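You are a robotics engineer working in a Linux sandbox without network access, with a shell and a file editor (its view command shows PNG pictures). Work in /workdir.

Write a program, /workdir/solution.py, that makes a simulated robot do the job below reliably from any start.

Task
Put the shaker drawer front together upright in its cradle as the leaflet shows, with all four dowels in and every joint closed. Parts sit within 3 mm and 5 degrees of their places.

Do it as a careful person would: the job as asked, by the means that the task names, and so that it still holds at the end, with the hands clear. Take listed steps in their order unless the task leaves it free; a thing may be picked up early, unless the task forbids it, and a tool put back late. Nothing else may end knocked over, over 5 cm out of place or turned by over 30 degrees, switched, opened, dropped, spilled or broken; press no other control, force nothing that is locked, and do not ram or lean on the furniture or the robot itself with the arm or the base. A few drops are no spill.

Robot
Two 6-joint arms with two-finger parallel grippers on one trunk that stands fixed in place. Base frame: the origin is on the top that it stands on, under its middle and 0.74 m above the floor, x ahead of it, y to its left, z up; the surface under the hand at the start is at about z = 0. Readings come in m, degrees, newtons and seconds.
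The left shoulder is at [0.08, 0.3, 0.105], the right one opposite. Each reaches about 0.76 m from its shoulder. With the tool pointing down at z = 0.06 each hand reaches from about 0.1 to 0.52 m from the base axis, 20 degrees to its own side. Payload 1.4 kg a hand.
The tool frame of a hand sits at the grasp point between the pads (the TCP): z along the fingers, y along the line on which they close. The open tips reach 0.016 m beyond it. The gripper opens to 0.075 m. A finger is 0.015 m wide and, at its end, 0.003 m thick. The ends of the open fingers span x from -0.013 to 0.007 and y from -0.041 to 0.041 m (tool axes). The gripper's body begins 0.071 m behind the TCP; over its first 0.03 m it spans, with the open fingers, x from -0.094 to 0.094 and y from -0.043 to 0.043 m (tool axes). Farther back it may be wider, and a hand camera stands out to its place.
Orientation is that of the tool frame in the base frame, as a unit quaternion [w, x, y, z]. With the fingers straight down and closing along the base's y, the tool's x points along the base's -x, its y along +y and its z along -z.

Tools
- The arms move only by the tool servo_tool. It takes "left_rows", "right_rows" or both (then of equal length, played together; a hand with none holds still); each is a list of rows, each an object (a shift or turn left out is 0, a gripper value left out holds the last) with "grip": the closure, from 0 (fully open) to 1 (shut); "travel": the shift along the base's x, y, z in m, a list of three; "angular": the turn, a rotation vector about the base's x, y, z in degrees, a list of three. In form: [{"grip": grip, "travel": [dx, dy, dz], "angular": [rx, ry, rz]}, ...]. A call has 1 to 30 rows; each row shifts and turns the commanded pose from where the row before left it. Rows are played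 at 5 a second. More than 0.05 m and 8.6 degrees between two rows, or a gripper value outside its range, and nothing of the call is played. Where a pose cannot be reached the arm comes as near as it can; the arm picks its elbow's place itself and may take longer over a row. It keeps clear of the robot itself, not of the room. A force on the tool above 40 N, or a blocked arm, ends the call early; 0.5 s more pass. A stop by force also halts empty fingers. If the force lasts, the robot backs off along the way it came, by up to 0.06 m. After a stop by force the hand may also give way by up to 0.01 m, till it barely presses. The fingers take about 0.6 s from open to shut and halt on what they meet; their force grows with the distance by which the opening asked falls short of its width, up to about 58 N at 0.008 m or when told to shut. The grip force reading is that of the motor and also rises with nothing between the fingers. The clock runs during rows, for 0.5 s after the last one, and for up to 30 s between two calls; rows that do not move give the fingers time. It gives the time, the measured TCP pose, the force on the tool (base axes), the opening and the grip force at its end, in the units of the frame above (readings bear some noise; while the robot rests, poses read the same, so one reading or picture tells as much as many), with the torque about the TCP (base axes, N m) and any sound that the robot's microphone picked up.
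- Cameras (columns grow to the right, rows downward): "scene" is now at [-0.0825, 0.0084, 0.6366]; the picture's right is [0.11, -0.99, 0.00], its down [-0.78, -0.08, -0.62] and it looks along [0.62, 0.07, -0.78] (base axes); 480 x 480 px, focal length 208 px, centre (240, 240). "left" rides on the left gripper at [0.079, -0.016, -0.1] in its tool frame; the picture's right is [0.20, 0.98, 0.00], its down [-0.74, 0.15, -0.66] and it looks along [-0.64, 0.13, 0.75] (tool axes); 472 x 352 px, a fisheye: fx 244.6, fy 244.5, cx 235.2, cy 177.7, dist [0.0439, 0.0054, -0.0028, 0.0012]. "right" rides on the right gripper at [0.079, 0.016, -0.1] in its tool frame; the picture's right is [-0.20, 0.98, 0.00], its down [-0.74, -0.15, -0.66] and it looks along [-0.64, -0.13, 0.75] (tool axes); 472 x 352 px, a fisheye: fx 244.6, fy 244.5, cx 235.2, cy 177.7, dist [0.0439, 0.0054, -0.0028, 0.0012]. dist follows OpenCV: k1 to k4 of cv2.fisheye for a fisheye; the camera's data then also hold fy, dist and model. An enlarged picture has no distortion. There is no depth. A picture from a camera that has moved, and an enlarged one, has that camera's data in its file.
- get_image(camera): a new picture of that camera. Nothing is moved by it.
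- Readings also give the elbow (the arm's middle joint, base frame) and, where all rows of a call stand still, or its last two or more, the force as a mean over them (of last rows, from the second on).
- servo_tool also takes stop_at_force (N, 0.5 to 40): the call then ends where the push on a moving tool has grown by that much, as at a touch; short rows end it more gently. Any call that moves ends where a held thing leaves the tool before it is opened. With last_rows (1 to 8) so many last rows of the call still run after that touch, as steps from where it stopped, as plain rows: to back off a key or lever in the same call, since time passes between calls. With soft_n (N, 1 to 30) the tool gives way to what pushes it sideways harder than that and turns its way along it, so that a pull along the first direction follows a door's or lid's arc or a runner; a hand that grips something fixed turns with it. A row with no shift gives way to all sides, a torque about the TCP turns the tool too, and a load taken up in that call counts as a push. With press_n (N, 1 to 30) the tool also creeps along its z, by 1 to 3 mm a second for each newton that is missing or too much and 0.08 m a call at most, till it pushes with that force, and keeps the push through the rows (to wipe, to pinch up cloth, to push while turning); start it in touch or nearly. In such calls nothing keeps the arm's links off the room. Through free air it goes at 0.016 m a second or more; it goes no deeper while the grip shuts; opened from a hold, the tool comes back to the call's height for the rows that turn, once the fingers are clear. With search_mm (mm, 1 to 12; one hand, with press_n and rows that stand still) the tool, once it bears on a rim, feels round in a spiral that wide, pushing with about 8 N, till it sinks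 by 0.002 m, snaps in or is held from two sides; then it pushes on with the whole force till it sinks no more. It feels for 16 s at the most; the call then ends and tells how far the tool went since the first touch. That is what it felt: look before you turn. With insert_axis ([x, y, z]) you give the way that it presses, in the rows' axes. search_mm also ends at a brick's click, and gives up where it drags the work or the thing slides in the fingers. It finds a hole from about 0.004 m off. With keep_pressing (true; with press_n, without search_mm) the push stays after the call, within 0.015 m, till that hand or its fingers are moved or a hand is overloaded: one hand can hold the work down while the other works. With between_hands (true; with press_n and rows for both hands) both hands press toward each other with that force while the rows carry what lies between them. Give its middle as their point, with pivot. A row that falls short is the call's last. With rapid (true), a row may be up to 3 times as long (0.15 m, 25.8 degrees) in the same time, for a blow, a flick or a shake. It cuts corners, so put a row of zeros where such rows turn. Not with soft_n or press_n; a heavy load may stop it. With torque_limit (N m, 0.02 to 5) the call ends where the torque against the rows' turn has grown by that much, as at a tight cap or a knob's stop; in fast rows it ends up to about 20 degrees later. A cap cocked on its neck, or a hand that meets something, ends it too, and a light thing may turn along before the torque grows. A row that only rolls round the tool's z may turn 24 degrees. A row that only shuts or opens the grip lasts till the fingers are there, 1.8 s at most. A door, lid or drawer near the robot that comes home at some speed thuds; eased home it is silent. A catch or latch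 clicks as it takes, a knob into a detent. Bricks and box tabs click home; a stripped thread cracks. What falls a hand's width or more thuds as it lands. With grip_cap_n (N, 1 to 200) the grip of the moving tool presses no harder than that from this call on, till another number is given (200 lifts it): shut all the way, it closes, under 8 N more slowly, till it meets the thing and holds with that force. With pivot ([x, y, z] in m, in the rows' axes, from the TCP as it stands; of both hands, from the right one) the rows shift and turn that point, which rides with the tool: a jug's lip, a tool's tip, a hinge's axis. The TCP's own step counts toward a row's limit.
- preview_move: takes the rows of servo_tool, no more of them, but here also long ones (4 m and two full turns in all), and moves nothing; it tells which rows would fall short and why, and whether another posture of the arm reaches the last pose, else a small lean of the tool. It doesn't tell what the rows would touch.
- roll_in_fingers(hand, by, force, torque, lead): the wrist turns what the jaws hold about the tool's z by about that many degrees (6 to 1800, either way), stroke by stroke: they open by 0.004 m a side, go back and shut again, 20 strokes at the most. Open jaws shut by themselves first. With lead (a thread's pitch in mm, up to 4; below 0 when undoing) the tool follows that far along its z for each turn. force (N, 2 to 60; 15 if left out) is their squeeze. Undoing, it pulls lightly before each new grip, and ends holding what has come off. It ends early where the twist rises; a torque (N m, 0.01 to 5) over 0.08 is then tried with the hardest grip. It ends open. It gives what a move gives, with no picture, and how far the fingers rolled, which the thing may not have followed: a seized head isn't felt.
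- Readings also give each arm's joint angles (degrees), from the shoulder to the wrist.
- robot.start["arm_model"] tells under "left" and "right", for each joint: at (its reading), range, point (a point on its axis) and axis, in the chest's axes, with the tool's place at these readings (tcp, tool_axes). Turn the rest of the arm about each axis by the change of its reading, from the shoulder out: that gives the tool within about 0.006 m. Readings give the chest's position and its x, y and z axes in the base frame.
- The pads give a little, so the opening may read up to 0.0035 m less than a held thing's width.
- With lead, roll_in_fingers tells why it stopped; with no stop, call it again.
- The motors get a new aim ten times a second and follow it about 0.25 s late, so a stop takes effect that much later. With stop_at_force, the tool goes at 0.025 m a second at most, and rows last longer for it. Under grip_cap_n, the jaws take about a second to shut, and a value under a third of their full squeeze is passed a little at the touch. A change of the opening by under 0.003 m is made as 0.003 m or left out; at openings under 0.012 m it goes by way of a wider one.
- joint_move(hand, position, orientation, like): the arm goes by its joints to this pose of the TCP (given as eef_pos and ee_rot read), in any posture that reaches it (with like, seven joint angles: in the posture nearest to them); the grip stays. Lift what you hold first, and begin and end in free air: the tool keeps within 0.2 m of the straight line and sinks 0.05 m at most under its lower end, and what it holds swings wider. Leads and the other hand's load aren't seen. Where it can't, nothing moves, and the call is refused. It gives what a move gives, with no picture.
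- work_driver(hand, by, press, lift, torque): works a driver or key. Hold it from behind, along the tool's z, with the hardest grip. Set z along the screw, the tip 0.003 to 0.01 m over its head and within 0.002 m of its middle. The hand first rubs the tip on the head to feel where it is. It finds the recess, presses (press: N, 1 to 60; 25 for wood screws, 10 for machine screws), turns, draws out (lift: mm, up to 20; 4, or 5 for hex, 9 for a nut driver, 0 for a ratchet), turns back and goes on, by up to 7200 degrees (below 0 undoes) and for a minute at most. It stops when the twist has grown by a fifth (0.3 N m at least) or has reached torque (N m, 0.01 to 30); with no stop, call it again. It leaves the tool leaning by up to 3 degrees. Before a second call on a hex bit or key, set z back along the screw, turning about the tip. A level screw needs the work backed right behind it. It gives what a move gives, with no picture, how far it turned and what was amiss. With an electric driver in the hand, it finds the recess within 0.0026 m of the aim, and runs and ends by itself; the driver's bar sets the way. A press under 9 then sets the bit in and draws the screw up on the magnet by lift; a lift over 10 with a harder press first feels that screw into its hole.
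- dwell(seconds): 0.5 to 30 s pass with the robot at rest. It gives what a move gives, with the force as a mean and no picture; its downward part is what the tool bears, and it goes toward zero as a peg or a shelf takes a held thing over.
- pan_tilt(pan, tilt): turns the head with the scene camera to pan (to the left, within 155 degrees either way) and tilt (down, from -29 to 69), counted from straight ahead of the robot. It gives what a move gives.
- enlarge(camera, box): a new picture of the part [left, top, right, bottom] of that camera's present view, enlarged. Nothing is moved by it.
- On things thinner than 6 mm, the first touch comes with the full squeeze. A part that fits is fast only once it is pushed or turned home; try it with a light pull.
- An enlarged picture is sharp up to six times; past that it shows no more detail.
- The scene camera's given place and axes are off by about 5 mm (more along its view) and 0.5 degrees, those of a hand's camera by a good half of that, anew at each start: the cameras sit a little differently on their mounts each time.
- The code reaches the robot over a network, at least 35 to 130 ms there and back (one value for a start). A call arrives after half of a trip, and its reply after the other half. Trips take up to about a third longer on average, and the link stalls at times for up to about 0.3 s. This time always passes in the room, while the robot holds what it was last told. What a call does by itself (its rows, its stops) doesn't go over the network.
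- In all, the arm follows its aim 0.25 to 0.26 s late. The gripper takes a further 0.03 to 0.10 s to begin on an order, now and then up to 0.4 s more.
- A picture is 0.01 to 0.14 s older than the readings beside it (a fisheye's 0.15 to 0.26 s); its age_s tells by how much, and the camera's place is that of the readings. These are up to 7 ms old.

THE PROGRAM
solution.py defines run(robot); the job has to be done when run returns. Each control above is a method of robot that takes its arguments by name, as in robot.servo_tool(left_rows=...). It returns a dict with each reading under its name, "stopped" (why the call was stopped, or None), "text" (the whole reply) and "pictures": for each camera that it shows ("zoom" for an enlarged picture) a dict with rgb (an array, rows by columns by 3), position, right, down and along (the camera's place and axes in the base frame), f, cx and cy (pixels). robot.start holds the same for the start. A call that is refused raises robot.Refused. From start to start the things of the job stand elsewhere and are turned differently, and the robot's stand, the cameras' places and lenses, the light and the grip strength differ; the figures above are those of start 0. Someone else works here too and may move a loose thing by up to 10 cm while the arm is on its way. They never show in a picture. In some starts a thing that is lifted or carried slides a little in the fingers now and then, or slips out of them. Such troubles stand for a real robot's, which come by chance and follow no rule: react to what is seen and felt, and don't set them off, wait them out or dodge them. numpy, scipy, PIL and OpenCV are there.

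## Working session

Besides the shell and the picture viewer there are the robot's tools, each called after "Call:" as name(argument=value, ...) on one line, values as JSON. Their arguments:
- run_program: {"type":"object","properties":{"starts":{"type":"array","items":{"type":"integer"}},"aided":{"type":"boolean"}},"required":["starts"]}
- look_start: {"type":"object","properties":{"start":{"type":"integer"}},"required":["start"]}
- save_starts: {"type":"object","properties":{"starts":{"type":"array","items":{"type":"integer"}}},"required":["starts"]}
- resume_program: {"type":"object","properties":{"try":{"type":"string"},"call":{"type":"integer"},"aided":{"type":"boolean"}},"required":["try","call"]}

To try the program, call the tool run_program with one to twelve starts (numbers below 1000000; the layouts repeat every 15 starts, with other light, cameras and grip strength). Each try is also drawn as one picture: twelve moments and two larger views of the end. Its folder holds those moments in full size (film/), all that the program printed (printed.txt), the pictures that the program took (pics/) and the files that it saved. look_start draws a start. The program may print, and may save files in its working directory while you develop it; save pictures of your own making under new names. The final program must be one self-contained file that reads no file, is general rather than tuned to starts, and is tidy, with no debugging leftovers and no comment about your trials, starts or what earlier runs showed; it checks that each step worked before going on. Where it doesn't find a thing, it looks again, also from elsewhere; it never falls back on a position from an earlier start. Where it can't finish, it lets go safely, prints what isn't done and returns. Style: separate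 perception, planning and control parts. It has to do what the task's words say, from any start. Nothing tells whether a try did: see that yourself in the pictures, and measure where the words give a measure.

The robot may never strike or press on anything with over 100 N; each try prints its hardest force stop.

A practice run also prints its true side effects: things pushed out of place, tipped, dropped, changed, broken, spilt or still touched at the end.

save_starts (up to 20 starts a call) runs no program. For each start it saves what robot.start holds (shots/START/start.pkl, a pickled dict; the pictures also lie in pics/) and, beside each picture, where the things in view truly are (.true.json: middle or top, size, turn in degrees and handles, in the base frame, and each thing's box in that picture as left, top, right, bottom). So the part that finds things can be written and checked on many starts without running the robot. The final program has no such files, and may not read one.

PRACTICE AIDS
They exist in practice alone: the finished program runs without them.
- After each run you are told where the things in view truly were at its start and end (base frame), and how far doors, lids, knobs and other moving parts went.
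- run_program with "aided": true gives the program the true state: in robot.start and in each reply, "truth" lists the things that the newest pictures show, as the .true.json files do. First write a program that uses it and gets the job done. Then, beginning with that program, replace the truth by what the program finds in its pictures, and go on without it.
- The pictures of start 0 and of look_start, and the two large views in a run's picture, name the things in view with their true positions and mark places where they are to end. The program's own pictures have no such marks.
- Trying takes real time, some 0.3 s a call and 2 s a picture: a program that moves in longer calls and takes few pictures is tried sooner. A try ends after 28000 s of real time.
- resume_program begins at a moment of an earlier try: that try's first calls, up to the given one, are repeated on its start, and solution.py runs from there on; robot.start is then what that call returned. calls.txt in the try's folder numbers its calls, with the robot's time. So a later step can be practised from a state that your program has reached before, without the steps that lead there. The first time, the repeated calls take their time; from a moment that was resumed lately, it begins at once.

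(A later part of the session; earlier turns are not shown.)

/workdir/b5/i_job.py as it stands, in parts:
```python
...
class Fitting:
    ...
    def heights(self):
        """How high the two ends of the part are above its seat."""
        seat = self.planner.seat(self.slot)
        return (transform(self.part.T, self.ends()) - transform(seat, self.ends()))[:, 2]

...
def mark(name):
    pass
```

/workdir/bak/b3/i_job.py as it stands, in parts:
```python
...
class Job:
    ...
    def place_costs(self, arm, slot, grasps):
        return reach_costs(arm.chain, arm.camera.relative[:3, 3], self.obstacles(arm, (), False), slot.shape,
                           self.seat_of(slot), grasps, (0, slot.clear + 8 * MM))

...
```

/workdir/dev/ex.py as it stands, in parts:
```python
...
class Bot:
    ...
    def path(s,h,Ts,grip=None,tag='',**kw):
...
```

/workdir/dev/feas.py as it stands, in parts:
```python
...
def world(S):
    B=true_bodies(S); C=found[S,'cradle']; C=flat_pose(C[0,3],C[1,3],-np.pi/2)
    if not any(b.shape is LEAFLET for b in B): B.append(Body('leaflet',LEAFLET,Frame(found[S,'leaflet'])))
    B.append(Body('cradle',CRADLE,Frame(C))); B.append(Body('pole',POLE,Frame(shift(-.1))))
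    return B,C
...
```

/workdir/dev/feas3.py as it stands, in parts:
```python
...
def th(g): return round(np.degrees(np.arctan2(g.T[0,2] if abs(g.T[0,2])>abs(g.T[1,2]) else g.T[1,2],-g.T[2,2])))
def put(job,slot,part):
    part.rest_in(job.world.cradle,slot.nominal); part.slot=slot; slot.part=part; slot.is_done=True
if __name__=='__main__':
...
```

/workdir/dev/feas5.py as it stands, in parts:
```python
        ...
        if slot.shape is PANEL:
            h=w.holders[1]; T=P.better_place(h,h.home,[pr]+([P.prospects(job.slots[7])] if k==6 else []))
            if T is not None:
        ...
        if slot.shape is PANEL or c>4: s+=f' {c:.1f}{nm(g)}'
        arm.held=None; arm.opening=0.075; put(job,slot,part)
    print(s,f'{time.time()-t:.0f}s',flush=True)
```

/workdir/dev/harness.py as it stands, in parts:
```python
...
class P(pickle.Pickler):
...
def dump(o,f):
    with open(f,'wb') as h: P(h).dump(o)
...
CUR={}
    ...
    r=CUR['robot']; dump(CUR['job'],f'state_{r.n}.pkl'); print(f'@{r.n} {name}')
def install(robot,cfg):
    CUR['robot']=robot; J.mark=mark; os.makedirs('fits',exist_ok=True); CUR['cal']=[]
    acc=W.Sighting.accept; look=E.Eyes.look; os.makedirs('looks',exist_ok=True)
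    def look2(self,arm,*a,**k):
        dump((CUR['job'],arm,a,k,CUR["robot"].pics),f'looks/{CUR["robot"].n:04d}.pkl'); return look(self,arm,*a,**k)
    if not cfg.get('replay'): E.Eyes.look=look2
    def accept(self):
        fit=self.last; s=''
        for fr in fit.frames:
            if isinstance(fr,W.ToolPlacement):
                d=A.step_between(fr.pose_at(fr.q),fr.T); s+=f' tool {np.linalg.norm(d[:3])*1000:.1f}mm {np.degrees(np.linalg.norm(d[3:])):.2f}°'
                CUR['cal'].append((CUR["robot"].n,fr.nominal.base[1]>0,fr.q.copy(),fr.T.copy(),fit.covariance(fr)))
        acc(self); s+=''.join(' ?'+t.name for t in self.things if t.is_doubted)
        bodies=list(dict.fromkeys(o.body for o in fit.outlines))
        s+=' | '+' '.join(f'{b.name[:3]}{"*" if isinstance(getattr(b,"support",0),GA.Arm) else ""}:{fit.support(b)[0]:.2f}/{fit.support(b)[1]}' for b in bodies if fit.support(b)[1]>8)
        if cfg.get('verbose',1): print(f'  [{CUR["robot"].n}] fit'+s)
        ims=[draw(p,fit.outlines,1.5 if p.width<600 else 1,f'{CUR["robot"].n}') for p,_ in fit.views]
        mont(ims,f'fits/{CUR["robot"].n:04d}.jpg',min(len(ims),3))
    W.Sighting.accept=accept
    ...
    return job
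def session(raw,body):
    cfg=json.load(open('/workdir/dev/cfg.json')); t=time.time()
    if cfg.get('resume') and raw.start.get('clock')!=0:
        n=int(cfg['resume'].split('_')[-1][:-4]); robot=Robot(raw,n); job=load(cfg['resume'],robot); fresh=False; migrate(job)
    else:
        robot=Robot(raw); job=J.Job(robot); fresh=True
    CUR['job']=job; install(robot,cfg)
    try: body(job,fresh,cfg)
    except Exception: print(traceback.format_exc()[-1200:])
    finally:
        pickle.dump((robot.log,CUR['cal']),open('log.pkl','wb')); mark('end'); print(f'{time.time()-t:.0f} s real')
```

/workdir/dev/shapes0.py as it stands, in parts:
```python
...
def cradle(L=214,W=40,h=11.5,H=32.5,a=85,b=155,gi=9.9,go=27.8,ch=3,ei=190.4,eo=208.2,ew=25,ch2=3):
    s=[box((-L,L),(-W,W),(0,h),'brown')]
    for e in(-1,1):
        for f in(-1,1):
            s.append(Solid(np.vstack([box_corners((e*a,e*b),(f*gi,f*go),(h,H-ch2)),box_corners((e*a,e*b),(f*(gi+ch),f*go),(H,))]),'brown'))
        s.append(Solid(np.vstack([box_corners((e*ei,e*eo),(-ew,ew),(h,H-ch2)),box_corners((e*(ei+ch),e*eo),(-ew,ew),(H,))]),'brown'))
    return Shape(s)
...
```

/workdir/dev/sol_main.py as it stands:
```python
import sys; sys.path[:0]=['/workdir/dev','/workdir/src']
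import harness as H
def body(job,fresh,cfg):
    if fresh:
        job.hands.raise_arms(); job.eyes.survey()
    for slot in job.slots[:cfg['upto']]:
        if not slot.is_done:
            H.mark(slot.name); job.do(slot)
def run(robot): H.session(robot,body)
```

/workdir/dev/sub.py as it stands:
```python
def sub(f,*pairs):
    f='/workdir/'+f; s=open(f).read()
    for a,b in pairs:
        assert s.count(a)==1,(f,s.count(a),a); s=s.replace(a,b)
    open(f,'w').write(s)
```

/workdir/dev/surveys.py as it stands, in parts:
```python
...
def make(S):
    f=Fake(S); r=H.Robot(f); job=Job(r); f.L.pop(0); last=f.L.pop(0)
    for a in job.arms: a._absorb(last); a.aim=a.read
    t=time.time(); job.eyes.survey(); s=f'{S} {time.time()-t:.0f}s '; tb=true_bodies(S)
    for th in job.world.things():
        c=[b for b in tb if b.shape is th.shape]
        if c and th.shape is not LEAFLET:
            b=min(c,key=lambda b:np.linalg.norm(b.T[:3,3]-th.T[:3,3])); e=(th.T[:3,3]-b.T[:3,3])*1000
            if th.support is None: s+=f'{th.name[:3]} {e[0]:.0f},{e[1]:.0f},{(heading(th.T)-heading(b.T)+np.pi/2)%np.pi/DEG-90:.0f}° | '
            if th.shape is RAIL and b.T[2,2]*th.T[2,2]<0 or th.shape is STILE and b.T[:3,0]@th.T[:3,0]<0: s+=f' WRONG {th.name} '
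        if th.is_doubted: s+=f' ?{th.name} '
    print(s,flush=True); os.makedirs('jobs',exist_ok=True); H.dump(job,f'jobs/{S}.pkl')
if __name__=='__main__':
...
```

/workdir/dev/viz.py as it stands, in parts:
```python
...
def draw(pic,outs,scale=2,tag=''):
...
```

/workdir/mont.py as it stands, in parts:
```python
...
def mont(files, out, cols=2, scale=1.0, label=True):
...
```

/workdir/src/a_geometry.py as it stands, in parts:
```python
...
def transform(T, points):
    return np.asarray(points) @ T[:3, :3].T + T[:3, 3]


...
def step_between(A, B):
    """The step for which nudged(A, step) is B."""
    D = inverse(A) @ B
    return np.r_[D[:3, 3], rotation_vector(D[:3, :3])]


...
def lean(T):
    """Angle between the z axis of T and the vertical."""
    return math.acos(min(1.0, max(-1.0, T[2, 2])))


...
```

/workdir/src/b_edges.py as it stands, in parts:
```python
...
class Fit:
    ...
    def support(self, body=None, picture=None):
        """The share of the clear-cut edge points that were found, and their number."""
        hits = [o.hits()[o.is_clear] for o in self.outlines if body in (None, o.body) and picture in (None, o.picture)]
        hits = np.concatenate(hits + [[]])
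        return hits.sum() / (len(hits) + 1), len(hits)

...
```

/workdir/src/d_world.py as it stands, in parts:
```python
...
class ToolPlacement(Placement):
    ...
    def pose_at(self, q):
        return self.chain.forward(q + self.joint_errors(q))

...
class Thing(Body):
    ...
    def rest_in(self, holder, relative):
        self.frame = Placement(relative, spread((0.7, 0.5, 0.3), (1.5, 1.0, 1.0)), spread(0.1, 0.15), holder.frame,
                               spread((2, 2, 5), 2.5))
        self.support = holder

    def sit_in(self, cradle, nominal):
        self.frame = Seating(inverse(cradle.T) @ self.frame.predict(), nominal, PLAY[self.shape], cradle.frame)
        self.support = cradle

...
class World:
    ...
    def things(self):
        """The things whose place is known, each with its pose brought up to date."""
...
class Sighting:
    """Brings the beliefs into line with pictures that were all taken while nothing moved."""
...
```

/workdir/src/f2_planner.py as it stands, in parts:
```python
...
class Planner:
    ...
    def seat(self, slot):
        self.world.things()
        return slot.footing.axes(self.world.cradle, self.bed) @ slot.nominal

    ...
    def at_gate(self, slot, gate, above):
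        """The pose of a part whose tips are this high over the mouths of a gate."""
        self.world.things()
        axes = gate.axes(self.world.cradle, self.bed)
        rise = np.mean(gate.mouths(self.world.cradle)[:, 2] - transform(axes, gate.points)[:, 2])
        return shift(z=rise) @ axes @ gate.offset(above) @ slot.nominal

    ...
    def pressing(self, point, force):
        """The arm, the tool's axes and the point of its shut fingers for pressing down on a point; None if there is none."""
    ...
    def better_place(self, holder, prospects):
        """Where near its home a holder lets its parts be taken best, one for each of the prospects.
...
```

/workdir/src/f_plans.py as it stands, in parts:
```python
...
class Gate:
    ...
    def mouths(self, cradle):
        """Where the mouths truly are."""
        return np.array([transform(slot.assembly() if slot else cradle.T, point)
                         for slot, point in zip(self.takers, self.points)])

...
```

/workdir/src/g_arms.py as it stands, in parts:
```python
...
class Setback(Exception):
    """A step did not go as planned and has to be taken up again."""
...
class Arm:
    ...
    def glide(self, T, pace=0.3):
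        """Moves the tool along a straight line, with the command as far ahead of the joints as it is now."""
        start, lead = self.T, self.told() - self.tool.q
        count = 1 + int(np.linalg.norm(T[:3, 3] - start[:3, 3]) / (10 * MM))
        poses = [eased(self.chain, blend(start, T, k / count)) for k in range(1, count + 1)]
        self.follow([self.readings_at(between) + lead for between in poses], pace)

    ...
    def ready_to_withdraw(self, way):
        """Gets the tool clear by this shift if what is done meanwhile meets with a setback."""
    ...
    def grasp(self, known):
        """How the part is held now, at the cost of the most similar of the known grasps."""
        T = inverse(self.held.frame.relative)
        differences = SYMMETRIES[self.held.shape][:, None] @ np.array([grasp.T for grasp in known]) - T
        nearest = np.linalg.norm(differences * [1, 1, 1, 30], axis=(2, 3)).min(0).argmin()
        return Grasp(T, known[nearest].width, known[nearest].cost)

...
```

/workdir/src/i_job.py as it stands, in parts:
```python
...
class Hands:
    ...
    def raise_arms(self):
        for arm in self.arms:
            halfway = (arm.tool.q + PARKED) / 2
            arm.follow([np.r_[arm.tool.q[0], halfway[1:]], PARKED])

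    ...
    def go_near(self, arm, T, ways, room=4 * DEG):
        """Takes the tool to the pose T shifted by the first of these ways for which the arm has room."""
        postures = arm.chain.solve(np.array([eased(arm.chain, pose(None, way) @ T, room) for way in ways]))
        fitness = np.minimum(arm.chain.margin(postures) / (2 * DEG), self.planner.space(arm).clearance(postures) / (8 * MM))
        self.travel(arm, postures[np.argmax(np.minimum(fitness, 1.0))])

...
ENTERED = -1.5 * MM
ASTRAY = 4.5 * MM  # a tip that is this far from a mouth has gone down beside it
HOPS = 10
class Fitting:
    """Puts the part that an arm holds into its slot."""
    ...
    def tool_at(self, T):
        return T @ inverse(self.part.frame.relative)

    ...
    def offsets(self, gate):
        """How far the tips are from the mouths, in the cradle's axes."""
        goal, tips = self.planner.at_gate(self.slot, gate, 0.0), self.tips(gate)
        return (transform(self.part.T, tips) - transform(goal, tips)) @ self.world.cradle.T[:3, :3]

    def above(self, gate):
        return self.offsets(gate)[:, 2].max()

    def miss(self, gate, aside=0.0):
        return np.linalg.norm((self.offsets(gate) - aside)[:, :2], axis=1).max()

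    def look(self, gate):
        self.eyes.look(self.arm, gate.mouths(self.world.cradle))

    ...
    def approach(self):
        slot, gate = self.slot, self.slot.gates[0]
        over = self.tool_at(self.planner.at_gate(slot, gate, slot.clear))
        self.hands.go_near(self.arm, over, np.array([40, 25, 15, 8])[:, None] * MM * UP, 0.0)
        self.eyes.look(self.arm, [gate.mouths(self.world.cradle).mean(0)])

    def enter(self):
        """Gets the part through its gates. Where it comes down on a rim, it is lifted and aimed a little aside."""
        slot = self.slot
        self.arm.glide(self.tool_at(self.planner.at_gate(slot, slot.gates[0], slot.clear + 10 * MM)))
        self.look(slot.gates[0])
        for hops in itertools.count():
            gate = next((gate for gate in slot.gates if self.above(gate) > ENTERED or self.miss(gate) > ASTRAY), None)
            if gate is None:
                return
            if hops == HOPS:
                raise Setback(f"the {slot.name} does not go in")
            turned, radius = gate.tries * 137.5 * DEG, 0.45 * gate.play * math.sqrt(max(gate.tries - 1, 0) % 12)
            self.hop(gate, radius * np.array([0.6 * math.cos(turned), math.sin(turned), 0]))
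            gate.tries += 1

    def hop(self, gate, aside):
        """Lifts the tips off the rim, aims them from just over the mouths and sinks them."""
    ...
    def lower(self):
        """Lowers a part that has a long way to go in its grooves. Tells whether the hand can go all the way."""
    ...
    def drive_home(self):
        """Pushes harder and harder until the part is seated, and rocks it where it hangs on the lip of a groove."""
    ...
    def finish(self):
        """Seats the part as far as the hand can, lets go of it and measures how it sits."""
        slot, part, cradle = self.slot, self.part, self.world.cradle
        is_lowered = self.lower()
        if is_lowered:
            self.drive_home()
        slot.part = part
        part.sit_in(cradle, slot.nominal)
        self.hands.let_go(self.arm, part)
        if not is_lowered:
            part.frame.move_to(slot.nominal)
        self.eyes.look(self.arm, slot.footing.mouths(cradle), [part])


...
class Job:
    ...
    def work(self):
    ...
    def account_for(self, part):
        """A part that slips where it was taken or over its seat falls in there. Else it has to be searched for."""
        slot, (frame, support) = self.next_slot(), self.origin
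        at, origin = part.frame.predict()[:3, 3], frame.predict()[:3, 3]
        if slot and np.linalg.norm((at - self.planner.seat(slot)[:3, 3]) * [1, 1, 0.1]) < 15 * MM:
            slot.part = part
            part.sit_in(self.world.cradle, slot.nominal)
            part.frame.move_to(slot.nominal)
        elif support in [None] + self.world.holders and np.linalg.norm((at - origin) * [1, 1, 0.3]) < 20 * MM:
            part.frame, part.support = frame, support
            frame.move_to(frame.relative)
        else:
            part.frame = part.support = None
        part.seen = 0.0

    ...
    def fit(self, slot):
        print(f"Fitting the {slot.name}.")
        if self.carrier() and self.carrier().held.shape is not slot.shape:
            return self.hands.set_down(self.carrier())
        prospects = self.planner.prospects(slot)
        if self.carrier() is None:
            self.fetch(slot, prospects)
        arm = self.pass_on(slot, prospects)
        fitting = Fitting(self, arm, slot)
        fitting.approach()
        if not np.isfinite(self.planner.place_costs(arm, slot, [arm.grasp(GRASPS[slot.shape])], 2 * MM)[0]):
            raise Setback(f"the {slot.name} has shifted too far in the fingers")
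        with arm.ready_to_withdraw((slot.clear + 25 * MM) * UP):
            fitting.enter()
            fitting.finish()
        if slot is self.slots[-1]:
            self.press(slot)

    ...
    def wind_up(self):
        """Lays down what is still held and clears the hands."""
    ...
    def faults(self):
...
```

```bash
cd /workdir/dev && PYTHONPATH=. python - <<'E'
from sub import sub
sub('src/i_job.py',('''        fitting = Fitting(self, arm, slot)
        fitting.approach()
        if not np.isfinite(self.planner.place_costs(arm, slot, [arm.grasp(GRASPS[slot.shape])], 2 * MM)[0]):
            raise Setback(f"the {slot.name} has shifted too far in the fingers")
        with arm.ready_to_withdraw((slot.clear + 25 * MM) * UP):
            fitting.enter()
            fitting.finish()
''','''        fitting = Fitting(self, arm, slot)
        fitting.approach()
        fitting.enter()
        fitting.finish()
'''),
('''        slot, gate = self.slot, self.slot.gates[0]
        over = self.tool_at(self.planner.at_gate(slot, gate, slot.clear))
        self.hands.go_near(self.arm, over, np.array([40, 25, 15, 8])[:, None] * MM * UP, 0.0)
        self.eyes.look(self.arm, [gate.mouths(self.world.cradle).mean(0)])
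''','''        arm, slot, gate, held = self.arm, self.slot, self.slot.gates[0], self.part.frame.relative
        over = self.tool_at(self.planner.at_gate(slot, gate, slot.clear))
        self.hands.go_near(arm, over, np.array([40, 25, 15, 8])[:, None] * MM * UP, 0.0)
        self.eyes.look(arm, [gate.mouths(self.world.cradle).mean(0)])
        has_slid = np.linalg.norm(step_between(held, self.part.frame.relative)[:3]) > 5 * MM
        if has_slid and np.isinf(self.planner.place_costs(arm, slot, [arm.grasp(GRASPS[slot.shape])])[0][0]):
            raise Setback(f"the {slot.name} has slid too far in the fingers")
'''),
('''        slot = self.slot
        self.arm.glide(self.tool_at(self.planner.at_gate(slot, slot.gates[0], slot.clear + 10 * MM)))
        self.look(slot.gates[0])
        for hops in itertools.count():
            gate = next((gate for gate in slot.gates if self.above(gate) > ENTERED or self.miss(gate) > ASTRAY), None)
            if gate is None:
                return
            if hops == HOPS:
                raise Setback(f"the {slot.name} does not go in")
            turned, radius = gate.tries * 137.5 * DEG, 0.45 * gate.play * math.sqrt(max(gate.tries - 1, 0) % 12)
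            self.hop(gate, radius * np.array([0.6 * math.cos(turned), math.sin(turned), 0]))
            gate.tries += 1
''','''        slot = self.slot
        with self.arm.ready_to_withdraw((slot.clear + 25 * MM) * UP):
            self.arm.glide(self.tool_at(self.planner.at_gate(slot, slot.gates[0], slot.clear + 10 * MM)))
            self.look(slot.gates[0])
            for hops in itertools.count():
                gate = next((gate for gate in slot.gates if self.above(gate) > ENTERED or self.miss(gate) > ASTRAY), None)
                if gate is None:
                    return
                if hops == HOPS:
                    raise Setback(f"the {slot.name} does not go in")
                turned, radius = gate.tries * 137.5 * DEG, 0.45 * gate.play * math.sqrt(max(gate.tries - 1, 0) % 12)
                self.hop(gate, radius * np.array([0.6 * math.cos(turned), math.sin(turned), 0]))
                gate.tries += 1
'''),
('''        is_lowered = self.lower()
        if is_lowered:
            self.drive_home()
        slot.part = part
''','''        with self.arm.ready_to_withdraw(25 * MM * UP):
            is_lowered = self.lower()
            if is_lowered:
                self.drive_home()
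        slot.part = part
'''),
('''        if slot and np.linalg.norm(''','''        if slot.shape is part.shape and np.linalg.norm('''))
s=open('harness.py').read()
a=s.index('def install('); b=s.index('def session(')
s=s[:a]+'''def wrap(cls,name,before=None,after=None):
    f=getattr(cls,name)
    def g(self,*a,**k):
        if before: before(self,*a,**k)
        r=f(self,*a,**k)
        if after: after(self,r,*a,**k)
        return r
    setattr(cls,name,g)
U6=A.STEP_UNITS; MM=A.MM; DEG=A.DEG
def say(f,tag,gate):
    print(tag,(f.offsets(gate)/MM).ravel(),'h',f.planner.heights(f.slot,f.part)/MM,'lean',A.step_between(f.planner.seat(f.slot),f.part.T)[3:]/DEG,'F',f.arm.force)
def offs(job,slot):
    job.world.things(); return A.step_between(job.world.cradle.T@slot.nominal,slot.part.T)/U6
def install(robot,cfg):
    CUR['robot']=robot; os.makedirs('fits',exist_ok=True); CUR['cal']=[]
    acc=W.Sighting.accept; os.makedirs('looks',exist_ok=True)
    def save(self,arm,*a,**k): dump((CUR['job'],arm,a,k,CUR["robot"].pics),f'looks/{CUR["robot"].n:04d}.pkl')
    if not cfg.get('replay'):
        wrap(E.Eyes,'look',save); wrap(E.Eyes,'survey',lambda s:save(s,None))
        wrap(J.Job,'take_stock',lambda s:mark('stock'),lambda s,r:print('stock',' '.join(f'{sl.name[-5:]}{offs(s,sl)}' for sl in [x for x in s.slots if x.part][-3:])))
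    def accept(self):
        fit=self.last; s=''
        for fr in fit.frames:
            if isinstance(fr,W.ToolPlacement):
                d=A.step_between(fr.pose_at(fr.q),fr.T); s+=f' tool {np.linalg.norm(d[:3])*1000:.1f}mm {np.degrees(np.linalg.norm(d[3:])):.2f}°'
        acc(self); s+=''.join(f' ?{t.name}:{t.seen:.2f}' for t in self.things if t.seen<W.WELL_SEEN)
        bodies=list(dict.fromkeys(o.body for o in fit.outlines))
        s+=' | '+' '.join(f'{b.name[:3]}{"*" if isinstance(getattr(b,"support",0),GA.Arm) else ""}:{fit.support(b)[0]:.2f}/{fit.support(b)[1]}' for b in bodies if fit.support(b)[1]>8)
        if cfg.get('verbose',1): print(f'  [{CUR["robot"].n}] fit'+s)
        ims=[draw(p,fit.outlines,1.5 if p.width<600 else 1 if p.width<1000 else .5,f'{CUR["robot"].n}') for p,_ in fit.views]
        mont(ims,f'fits/{CUR["robot"].n:04d}.jpg',min(len(ims),3))
    W.Sighting.accept=accept
    sn=W.Sighting.search_near
    def search_near(self,t):
        b=t.frame.relative; r=sn(self,t); d=A.step_between(b,t.frame.relative)/U6
        if r and np.abs(d).max()>1: print('  moved',t.name,d)
        return r
    W.Sighting.search_near=search_near
    wrap(E.Eyes,'search',None,lambda s,r,c,p,sought:sought and print('search',c,[t.name for t in sought],'not found',[t.name for t in r]))
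    F=J.Fitting
    wrap(F,'look',None,lambda s,r,g:say(s,'look',g)); wrap(F,'steer',None,lambda s,r,g,*a:say(s,'steer',g)); wrap(F,'rise',None,lambda s,r,g,h,p:say(s,'up' if h>0 else 'down',g))
    wrap(F,'hop',lambda s,g,a:print('hop',s.slot.gates.index(g),g.tries)); wrap(F,'finish',lambda s:print(f'@{CUR["robot"].n} entered'),lambda s,r:print('left',offs(CUR['job'],s.slot)))
    wrap(F,'lowest',None,lambda s,r:print('lowest',r))
    wrap(GA.Arm,'bear_down',None,lambda s,r,p,f,*a:f>1 and print(f'push {f} F',s.force,'off',(s.T[:3,3]-p[-1][:3,3])/MM)); wrap(GA.Arm,'rock',lambda *a:print('rock'))
    wrap(GA.Arm,'shut',None,lambda s,r:print('shut',s.opening,s.force))
    wrap(J.Planner,'pick',None,lambda s,r,sl,p:r and print('==',sl.name,r[1].hand,round(r[0],2),r[3].T[:3,3]/MM,round(A.lean(r[3].T)/DEG),r[3].width))
    wrap(J.Planner,'pressing',None,lambda s,r,*a:print('press',r and (r[0].hand,round(180-A.lean(r[1])/DEG),r[2]/MM)))
    wrap(J.Job,'press',None,lambda s,r,sl:print('pressed',offs(s,sl),s.planner.heights(sl,sl.part)/MM))
    wrap(J.Hands,'hand_over',lambda s,g,c:print(f'@{CUR["robot"].n} hand over from',g.hand))
    wrap(J.Hands,'slide',lambda s,h,T:print('slide',A.step_between(h.T,T)/U6),lambda s,r,h,T:print('slid',A.step_between(h.home,h.T)/U6))
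    wrap(J.Hands,'look_around',lambda s,l:l and print('look around',[t.name for t in l]))
def migrate(job): return job
'''+s[b:]
s=s.replace("except Exception: print(traceback.format_exc()[-1200:])","except Exception: print(traceback.format_exc()[-1200:])")
open('harness.py','w').write(s)
open('sol_main.py','w').write('''import sys; sys.path[:0]=['/workdir/dev','/workdir/src']
import harness as H
def body(job,fresh,cfg):
    if fresh: job.hands.raise_arms()
    job.work(); job.wind_up()
    print('.'*1500); print('RESULT',list(job.faults()),'setbacks',job.setbacks,'mendings',[s.mendings for s in job.slots],'tries',[[g.tries for g in s.gates] for s in job.slots])
def run(robot): H.session(robot,body)
'''.replace("print('.'*1500); ",""))
s=open('surveys.py').read().replace("if th.is_doubted: s+=f' ?{th.name} '","if th.seen<.6: s+=f' ?{th.name}:{th.seen:.2f} '").replace("    print(s,flush","    s+=' MISSING '+str([t.name for t in job.world.everything if not t.frame])\n    print(s,flush"); open('surveys.py','w').write(s)
s=open('feas3.py').read().replace("part.rest_in(job.world.cradle,slot.nominal); part.slot=slot; slot.part=part; slot.is_done=True","part.rest_in(job.world.cradle,slot.nominal); part.sit_in(job.world.cradle,slot.nominal); slot.part=part"); open('feas3.py','w').write(s)
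s=open('feas5.py').read().replace("P.better_place(h,h.home,","P.better_place(h,").replace("put(job,slot,part)\n","""put(job,slot,part)
        if slot.shape in (DOWEL,PANEL) or k==10:
            w.things(); s+=' P'+','.join((lambda o:f'{o[0].hand[0]}{180-lean(o[1])/DEG:.0f}' if o else 'NONE')(P.pressing(transform(part.T,np.array([x,0,slot.shape.high[2]*slot.nominal[2,2]])),slot.seat.press)) for x in slot.seat.points)
"""); open('feas5.py','w').write(s)
open('../build.py','w').write('''"""Concatenates src/*.py into final.py"""
import re
ORDER='a_geometry b_edges c_search d_world e_space f_plans f2_planner g_arms h_eyes i_job'.split()
parts=[re.sub(r'^from \\w+ import \\*\\n','',open(f'/workdir/src/{n}.py').read()).strip('\\n') for n in ORDER]
open('/workdir/final.py','w').write('\\n\\n\\n'.join(parts)+'\\n')
''')
E
cp sol_main.py ../solution.py; python ../build.py; python -m pyflakes ../final.py 2>&1 | head; (python surveys.py 0 1 2 3 4 5 6 7 > /tmp/s1.txt 2>&1 & python surveys.py 8 9 10 11 12 13 14 > /tmp/s2.txt 2>&1; wait); cat /tmp/s1.txt /tmp/s2.txt
```

```text
python3.13: No module named pyflakes
0 11s rai -6,-2,1° | rai -5,-3,0° | sti -9,-2,-1° | pan -4,-1,1° | dow -4,-2,-0° |  MISSING []
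1 15s rai -5,1,0° | rai -1,0,1° | sti -6,3,1° | pan 0,2,0° | dow -1,1,1° |  MISSING []
2 12s rai -3,-2,0° | rai -3,-3,0° | sti -3,-2,-0° | pan -4,-3,0° | dow -4,-2,-1° |  MISSING []
3 11s rai 2,-4,-0° | rai -2,-2,-1° | sti 4,-6,-1° | pan -2,-8,2° |  ?panel holder:0.00 dow -1,-17,-1° |  ?dowel holder:0.00  MISSING []
Traceback (most recent call last):
  File "/workdir/dev/surveys.py", line 25, in <module>
    for S in sys.argv[1:]: make(int(S))
                           ~~~~^^^^^^^^
  File "/workdir/dev/surveys.py", line 14, in make
    t=time.time(); job.eyes.survey(); s=f'{S} {time.time()-t:.0f}s '; tb=true_bodies(S)
                   ~~~~~~~~~~~~~~~^^
  File "/workdir/src/h_eyes.py", line 70, in survey
    self.search("scene", pictures, world.misplaced())
    ~~~~~~~~~~~^^^^^^^^^^^^^^^^^^^^^^^^^^^^^^^^^^^^^^
  File "/workdir/src/h_eyes.py", line 99, in search
    self.tell_groove(sighting, part)
    ~~~~~~~~~~~~~~~~^^^^^^^^^^^^^^^^
  File "/workdir/src/h_eyes.py", line 127, in tell_groove
    sighting.try_poses(part, poses, spread(0.5, 0.5), 12, (2, 2))
    ~~~~~~~~~~~~~~~~~~^^^^^^^^^^^^^^^^^^^^^^^^^^^^^^^^^^^^^^^^^^^
  File "/workdir/src/d_world.py", line 261, in try_poses
    fit = Fit([(picture, [thing]) for picture in self.pictures], self.scene, [tie]).run(reaches)
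  File "/workdir/src/b_edges.py", line 294, in run
    self.outlines = [outline for outline in outlines if len(outline.points)]
                                            ^^^^^^^^
  File "/workdir/src/b_edges.py", line 293, in <genexpr>
    outlines = (Outline(picture, body, self.scene) for picture, bodies in self.views for body in bodies)
                ~~~~~~~^^^^^^^^^^^^^^^^^^^^^^^^^^^
  File "/workdir/src/b_edges.py", line 147, in __init__
    distance, material, surface, _ = (a.reshape((len(pixels), 5) + a.shape[1:]) for a in cast(eye, rays, scene))
                                                                                         ~~~~^^^^^^^^^^^^^^^^^^
  File "/workdir/src/b_edges.py", line 109, in cast
    T = body.T
        ^^^^^^
  File "/workdir/src/b_edges.py", line 38, in T
    return self.frame.T @ self.offset
           ^^^^^^^^^^^^
AttributeError: 'NoneType' object has no attribute 'T'
8 12s rai -0,2,1° | rai 7,0,0° | sti 1,4,0° | pan 8,5,1° | dow 8,2,0° |  MISSING []
9 10s rai 4,2,-0° | rai 3,2,-0° | sti 3,2,1° | pan 5,3,1° | dow 4,2,1° |  ?dowel:0.50  MISSING []
10 16s rai 1,-3,0° | rai 3,-3,-0° | sti 3,-3,-0° | pan 1,-4,-0° | dow 1,-4,0° |  ?dowel:0.57  MISSING []
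11 10s rai 0,2,1° | rai 5,1,0° | sti -2,12,0° |  ?stile holder:0.59 pan 7,3,0° | dow 12,-0,-1° |  ?dowel holder:0.30  ?dowel:0.44  ?dowel:0.54  MISSING []
12 9s rai -5,-4,0° |  ?rail:0.55 rai -6,-5,-1° | sti -4,-5,0° | pan -6,-6,-0° | dow -7,-5,-1° |  ?dowel:0.53  ?dowel:0.51  MISSING []
13 10s rai -8,-1,-0° | rai -10,-1,-0° | sti -8,-2,-0° | pan -10,-2,0° | dow -10,-2,-0° |  WRONG stile  MISSING []
14 12s rai 2,3,0° | rai 4,3,-0° | sti 2,5,0° | pan 5,4,1° | dow 11,-2,-0° |  ?dowel holder:0.08  MISSING []
```

```bash
cd /workdir; ls; wc -l src/*.py; cat src/h_eyes.py
```

```text
__pycache__
b5
bak
build.py
dev
final.py
mont.py
pics
runs
shots
solution.py
src
start0
view
   336 src/a_geometry.py
   374 src/b_edges.py
   109 src/c_search.py
   317 src/d_world.py
   157 src/e_space.py
   236 src/f2_planner.py
   181 src/f_plans.py
   210 src/g_arms.py
   164 src/h_eyes.py
   512 src/i_job.py
  2596 total
from g_arms import *
# ======================================================================================
# Control: taking pictures and bringing what is known up to date
# ======================================================================================

FOUND = 0.3  # the least merit of a search result that is followed up
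LYING = turn(x=math.pi / 2)
ATTITUDES = {LEAFLET: [shift(z=132 * MM) @ turn(x=-30 * DEG)],
             RAIL: [shift(z=25 * MM), shift(z=9.5 * MM) @ LYING],
             STILE: [shift(z=9.5 * MM) @ LYING, shift(z=25 * MM) @ turn(y=math.pi / 2)],
             MUNTIN: [shift(z=9.5 * MM) @ LYING, shift(z=20 * MM) @ turn(y=math.pi / 2)],
             PANEL: [shift(z=2.9 * MM) @ LYING],
             DOWEL: [shift(z=4.76 * MM) @ LYING]}


def around(spot, radius):
    return spot + radius * np.vstack([np.eye(3), -np.eye(3)])


class Eyes:
    """The three cameras."""

    def __init__(self, robot, world, arms):
        self.robot, self.world, self.arms = robot, world, arms
        head = Picture(robot.start["pictures"]["scene"])
        head.frame = Placement(head.given, spread((5, 5, 8), 0.5), spread(0.03, 0.003))
        self.lenses = {"scene": head, **{arm.hand: arm.lens for arm in arms}}

    def sighting(self, pictures):
        return Sighting(self.world, [body for arm in self.arms for body in arm.bodies()], pictures)

    def _enlarged(self, camera, box):
        return self.robot.enlarge(camera=camera, box=[int(v) for v in box])["pictures"]["zoom"]

    def close_ups(self, camera, groups):
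        """An enlarged picture around each group of points that is in view."""
        lens, pictures = self.lenses[camera], []
        size = np.array([lens.width, lens.height])
        for pixels in map(lens.project, groups):
            if lens.contains(pixels).any():
                low, high = np.maximum(pixels.min(0), 0), np.minimum(pixels.max(0), size)
                half = int(np.clip((high - low).max() / 2 + 3, 40, 110))
                middle = np.clip((low + high) / 2, half, size - half).astype(int)
                pictures.append(Picture(self._enlarged(camera, np.r_[middle - half, middle + half]), lens.frame))
        return pictures

    def overview(self):
        """A sharp picture of the whole table from the head."""
        wide, lens = self.robot.get_image(camera="scene")["pictures"]["scene"], self.lenses["scene"]
        size = lens.width // 3
        top = np.clip(lens.project(np.array([0.7, 0.0, 0.15]))[1] - 10, 0, size)
        tiles = [self._enlarged("scene", (x, y, x + size, y + size)) for y in (top, top + size) for x in (0, size, 2 * size)]
        return Picture(mosaic(wide, tiles, 3), lens.frame)

    def survey(self):
        """Measures everything from the head, and searches the table for what is not where it should be."""
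        world, pictures = self.world, [self.overview()]
        if world.table is None:
            world.set_table(TableMap(pictures[0]).table)
        if world.things():
            work = world.contents(world.cradle)
            groups = [thing.corners() for thing in world.things() if thing.seen < WELL_SEEN and thing not in work]
            groups += [around(transform(world.cradle.T, (e * 0.1, 0.0, 0.1)), 0.11) for e in SIDES if work]
            pictures += self.close_ups("scene", groups)
            for part in work:
                part.seen = 1.0
            sighting = self.sighting(pictures)
            sighting.fit(sighting.things, (6, 4, 3, 2))
            sighting.settle()
        self.search("scene", pictures, world.misplaced())

    def search(self, camera, pictures, sought):
        """Searches the table for things in the first of the pictures. Returns those that were not found."""
        if not sought:
            return []
        world, table = self.world, TableMap(pictures[0], self.world.table)
        for thing in world.things():
            if shows(pictures[0], thing) and (thing.support or thing) not in sought:
                table.explain(thing.shape, thing.T)
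        before = {thing: dict(vars(thing)) for thing in sought}
        fresh = [thing for thing in sought if self._find(table, thing)]
        if not fresh:
            return sought
        sighting = self.sighting(pictures + self.close_ups(camera, [part.corners() for part in fresh if part in world.parts]))
        sighting.fit([thing for thing in sighting.things if thing.support is None], (20, 14, 9, 6))
        sighting.fit(sighting.things, (4, 3, 2))
        for holder in set(fresh) & set(world.holders):
            sighting.search_near(holder)
        sighting.fit(sighting.things, (4, 3, 2))
        sighting.settle()
        found = [thing for thing in fresh if thing.seen > WELL_SEEN or not (before[thing]["frame"] or thing in world.parts)]
        for thing in fresh:
            if thing not in found:
                vars(thing).update(before[thing])
            elif not before[thing]["frame"] or np.linalg.norm((thing.T - before[thing]["frame"].T)[:3, 3]) > 10 * MM:
                thing.home = thing.T
        for part in world.parts:
            if part in found or part.support in found:
                self.tell_groove(sighting, part)
        return [thing for thing in sought if thing not in found]

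    def _find(self, table, thing):
        """Stands a thing, with all that rests in it, where the picture shows its like. Tells whether it does."""
        parts = self.world.contents(thing)
        places = [part.frame.relative for part in parts] if thing.frame else [at for *_, at in CONTENTS.get(thing.shape, ())]
        contents = [(part.shape, at) for part, at in zip(parts, places) if part.shape is not DOWEL]
        yaw = heading(thing.T) if thing.frame and thing.shape is not LEAFLET else -math.pi / 2
        swing = 50 * DEG if thing.shape is LEAFLET else math.pi / 2
        T, merit = max((table.find(thing.shape, attitude, contents, (yaw - swing, yaw + swing))
                        for attitude in ATTITUDES.get(thing.shape, [np.eye(4)])), key=lambda result: result[1])
        if merit < FOUND:
            return False
        thing.stand(T)
        thing.seen = 0.0
        table.explain(thing.shape, T)
        for part, at in zip(parts, places):
            if part.frame is None:
                part.rest_in(thing, at)
            table.explain(part.shape, T @ at)
        return True

    @staticmethod
    def tell_groove(sighting, part):
        """Checks on which side of a part its groove is."""
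        poses = [part.frame.predict() @ flip for flip in LOOK_ALIKES.get(part.shape, ())]
        if poses and not isinstance(part.frame, Seating):
            sighting.try_poses(part, poses, spread(0.5, 0.5), 12, (2, 2))

    def look(self, arm, spots=(), sought=(), from_head=True):
        """Measures the hand, its load and the things in its view.

        The spots get enlarged pictures. The load and the sought things may have moved, and are searched for."""
        wide = Picture(self.robot.get_image(camera=arm.hand)["pictures"][arm.hand], arm.camera)
        sighting, unsure = self.sighting([wide]), [arm.held] * bool(arm.held) + list(sought)
        is_mount_unsure = arm.held is None and np.diag(arm.camera.covariance)[:3].min() > (1 * MM) ** 2
        fingers = [body for body in sighting.scene if body.name == "finger" and body.frame is arm.tool and is_mount_unsure]
        still = [thing for thing in sighting.things if thing not in unsure or thing.support not in (self.world.cradle, arm)]
        self._line_up(arm, sighting, still)
        sighting.fit(still + fingers, (14, 9, 6, 4, 3))
        groups = [around(spot, 0.03) for spot in spots]
        sighting.pictures += self.close_ups(arm.hand, groups)
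        if from_head:
            corners = np.vstack([np.zeros((0, 3))] + [thing.corners() for thing in unsure])
            groups = [np.vstack([group, corners[np.linalg.norm(corners - spot, axis=1) < 0.19]])
                      for spot, group in zip(spots, groups)]
            sighting.pictures += self.close_ups("scene", groups or [thing.corners() for thing in sought])
        if len(sighting.pictures) > 1:
            sighting.fit(still + fingers, (6, 4))
        for thing in unsure:
            sighting.search_near(thing)
        sighting.fit(sighting.things + fingers, (4, 3, 2))
        sighting.settle(fingers)
        return sighting

    @staticmethod
    def _line_up(arm, sighting, still):
        """Turns the tool, with all that rides on it, so that the still things lie roughly right in its picture."""
        wide = sighting.pictures[0]
        middle, offset = best_shift(wide, [thing for thing in still if shows(wide, thing)], sighting.scene, 44)
        seen, expected = wide.rays(np.array([middle + offset, middle]))
        eye = arm.camera.T[:3, 3]
        arm.tool.T = pose(None, eye) @ pose(rotation(np.cross(seen, expected))) @ pose(None, -eye) @ arm.tool.T
        for frame in [arm.camera] + ([arm.held.frame] if arm.held else []):
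            frame.ride()
```

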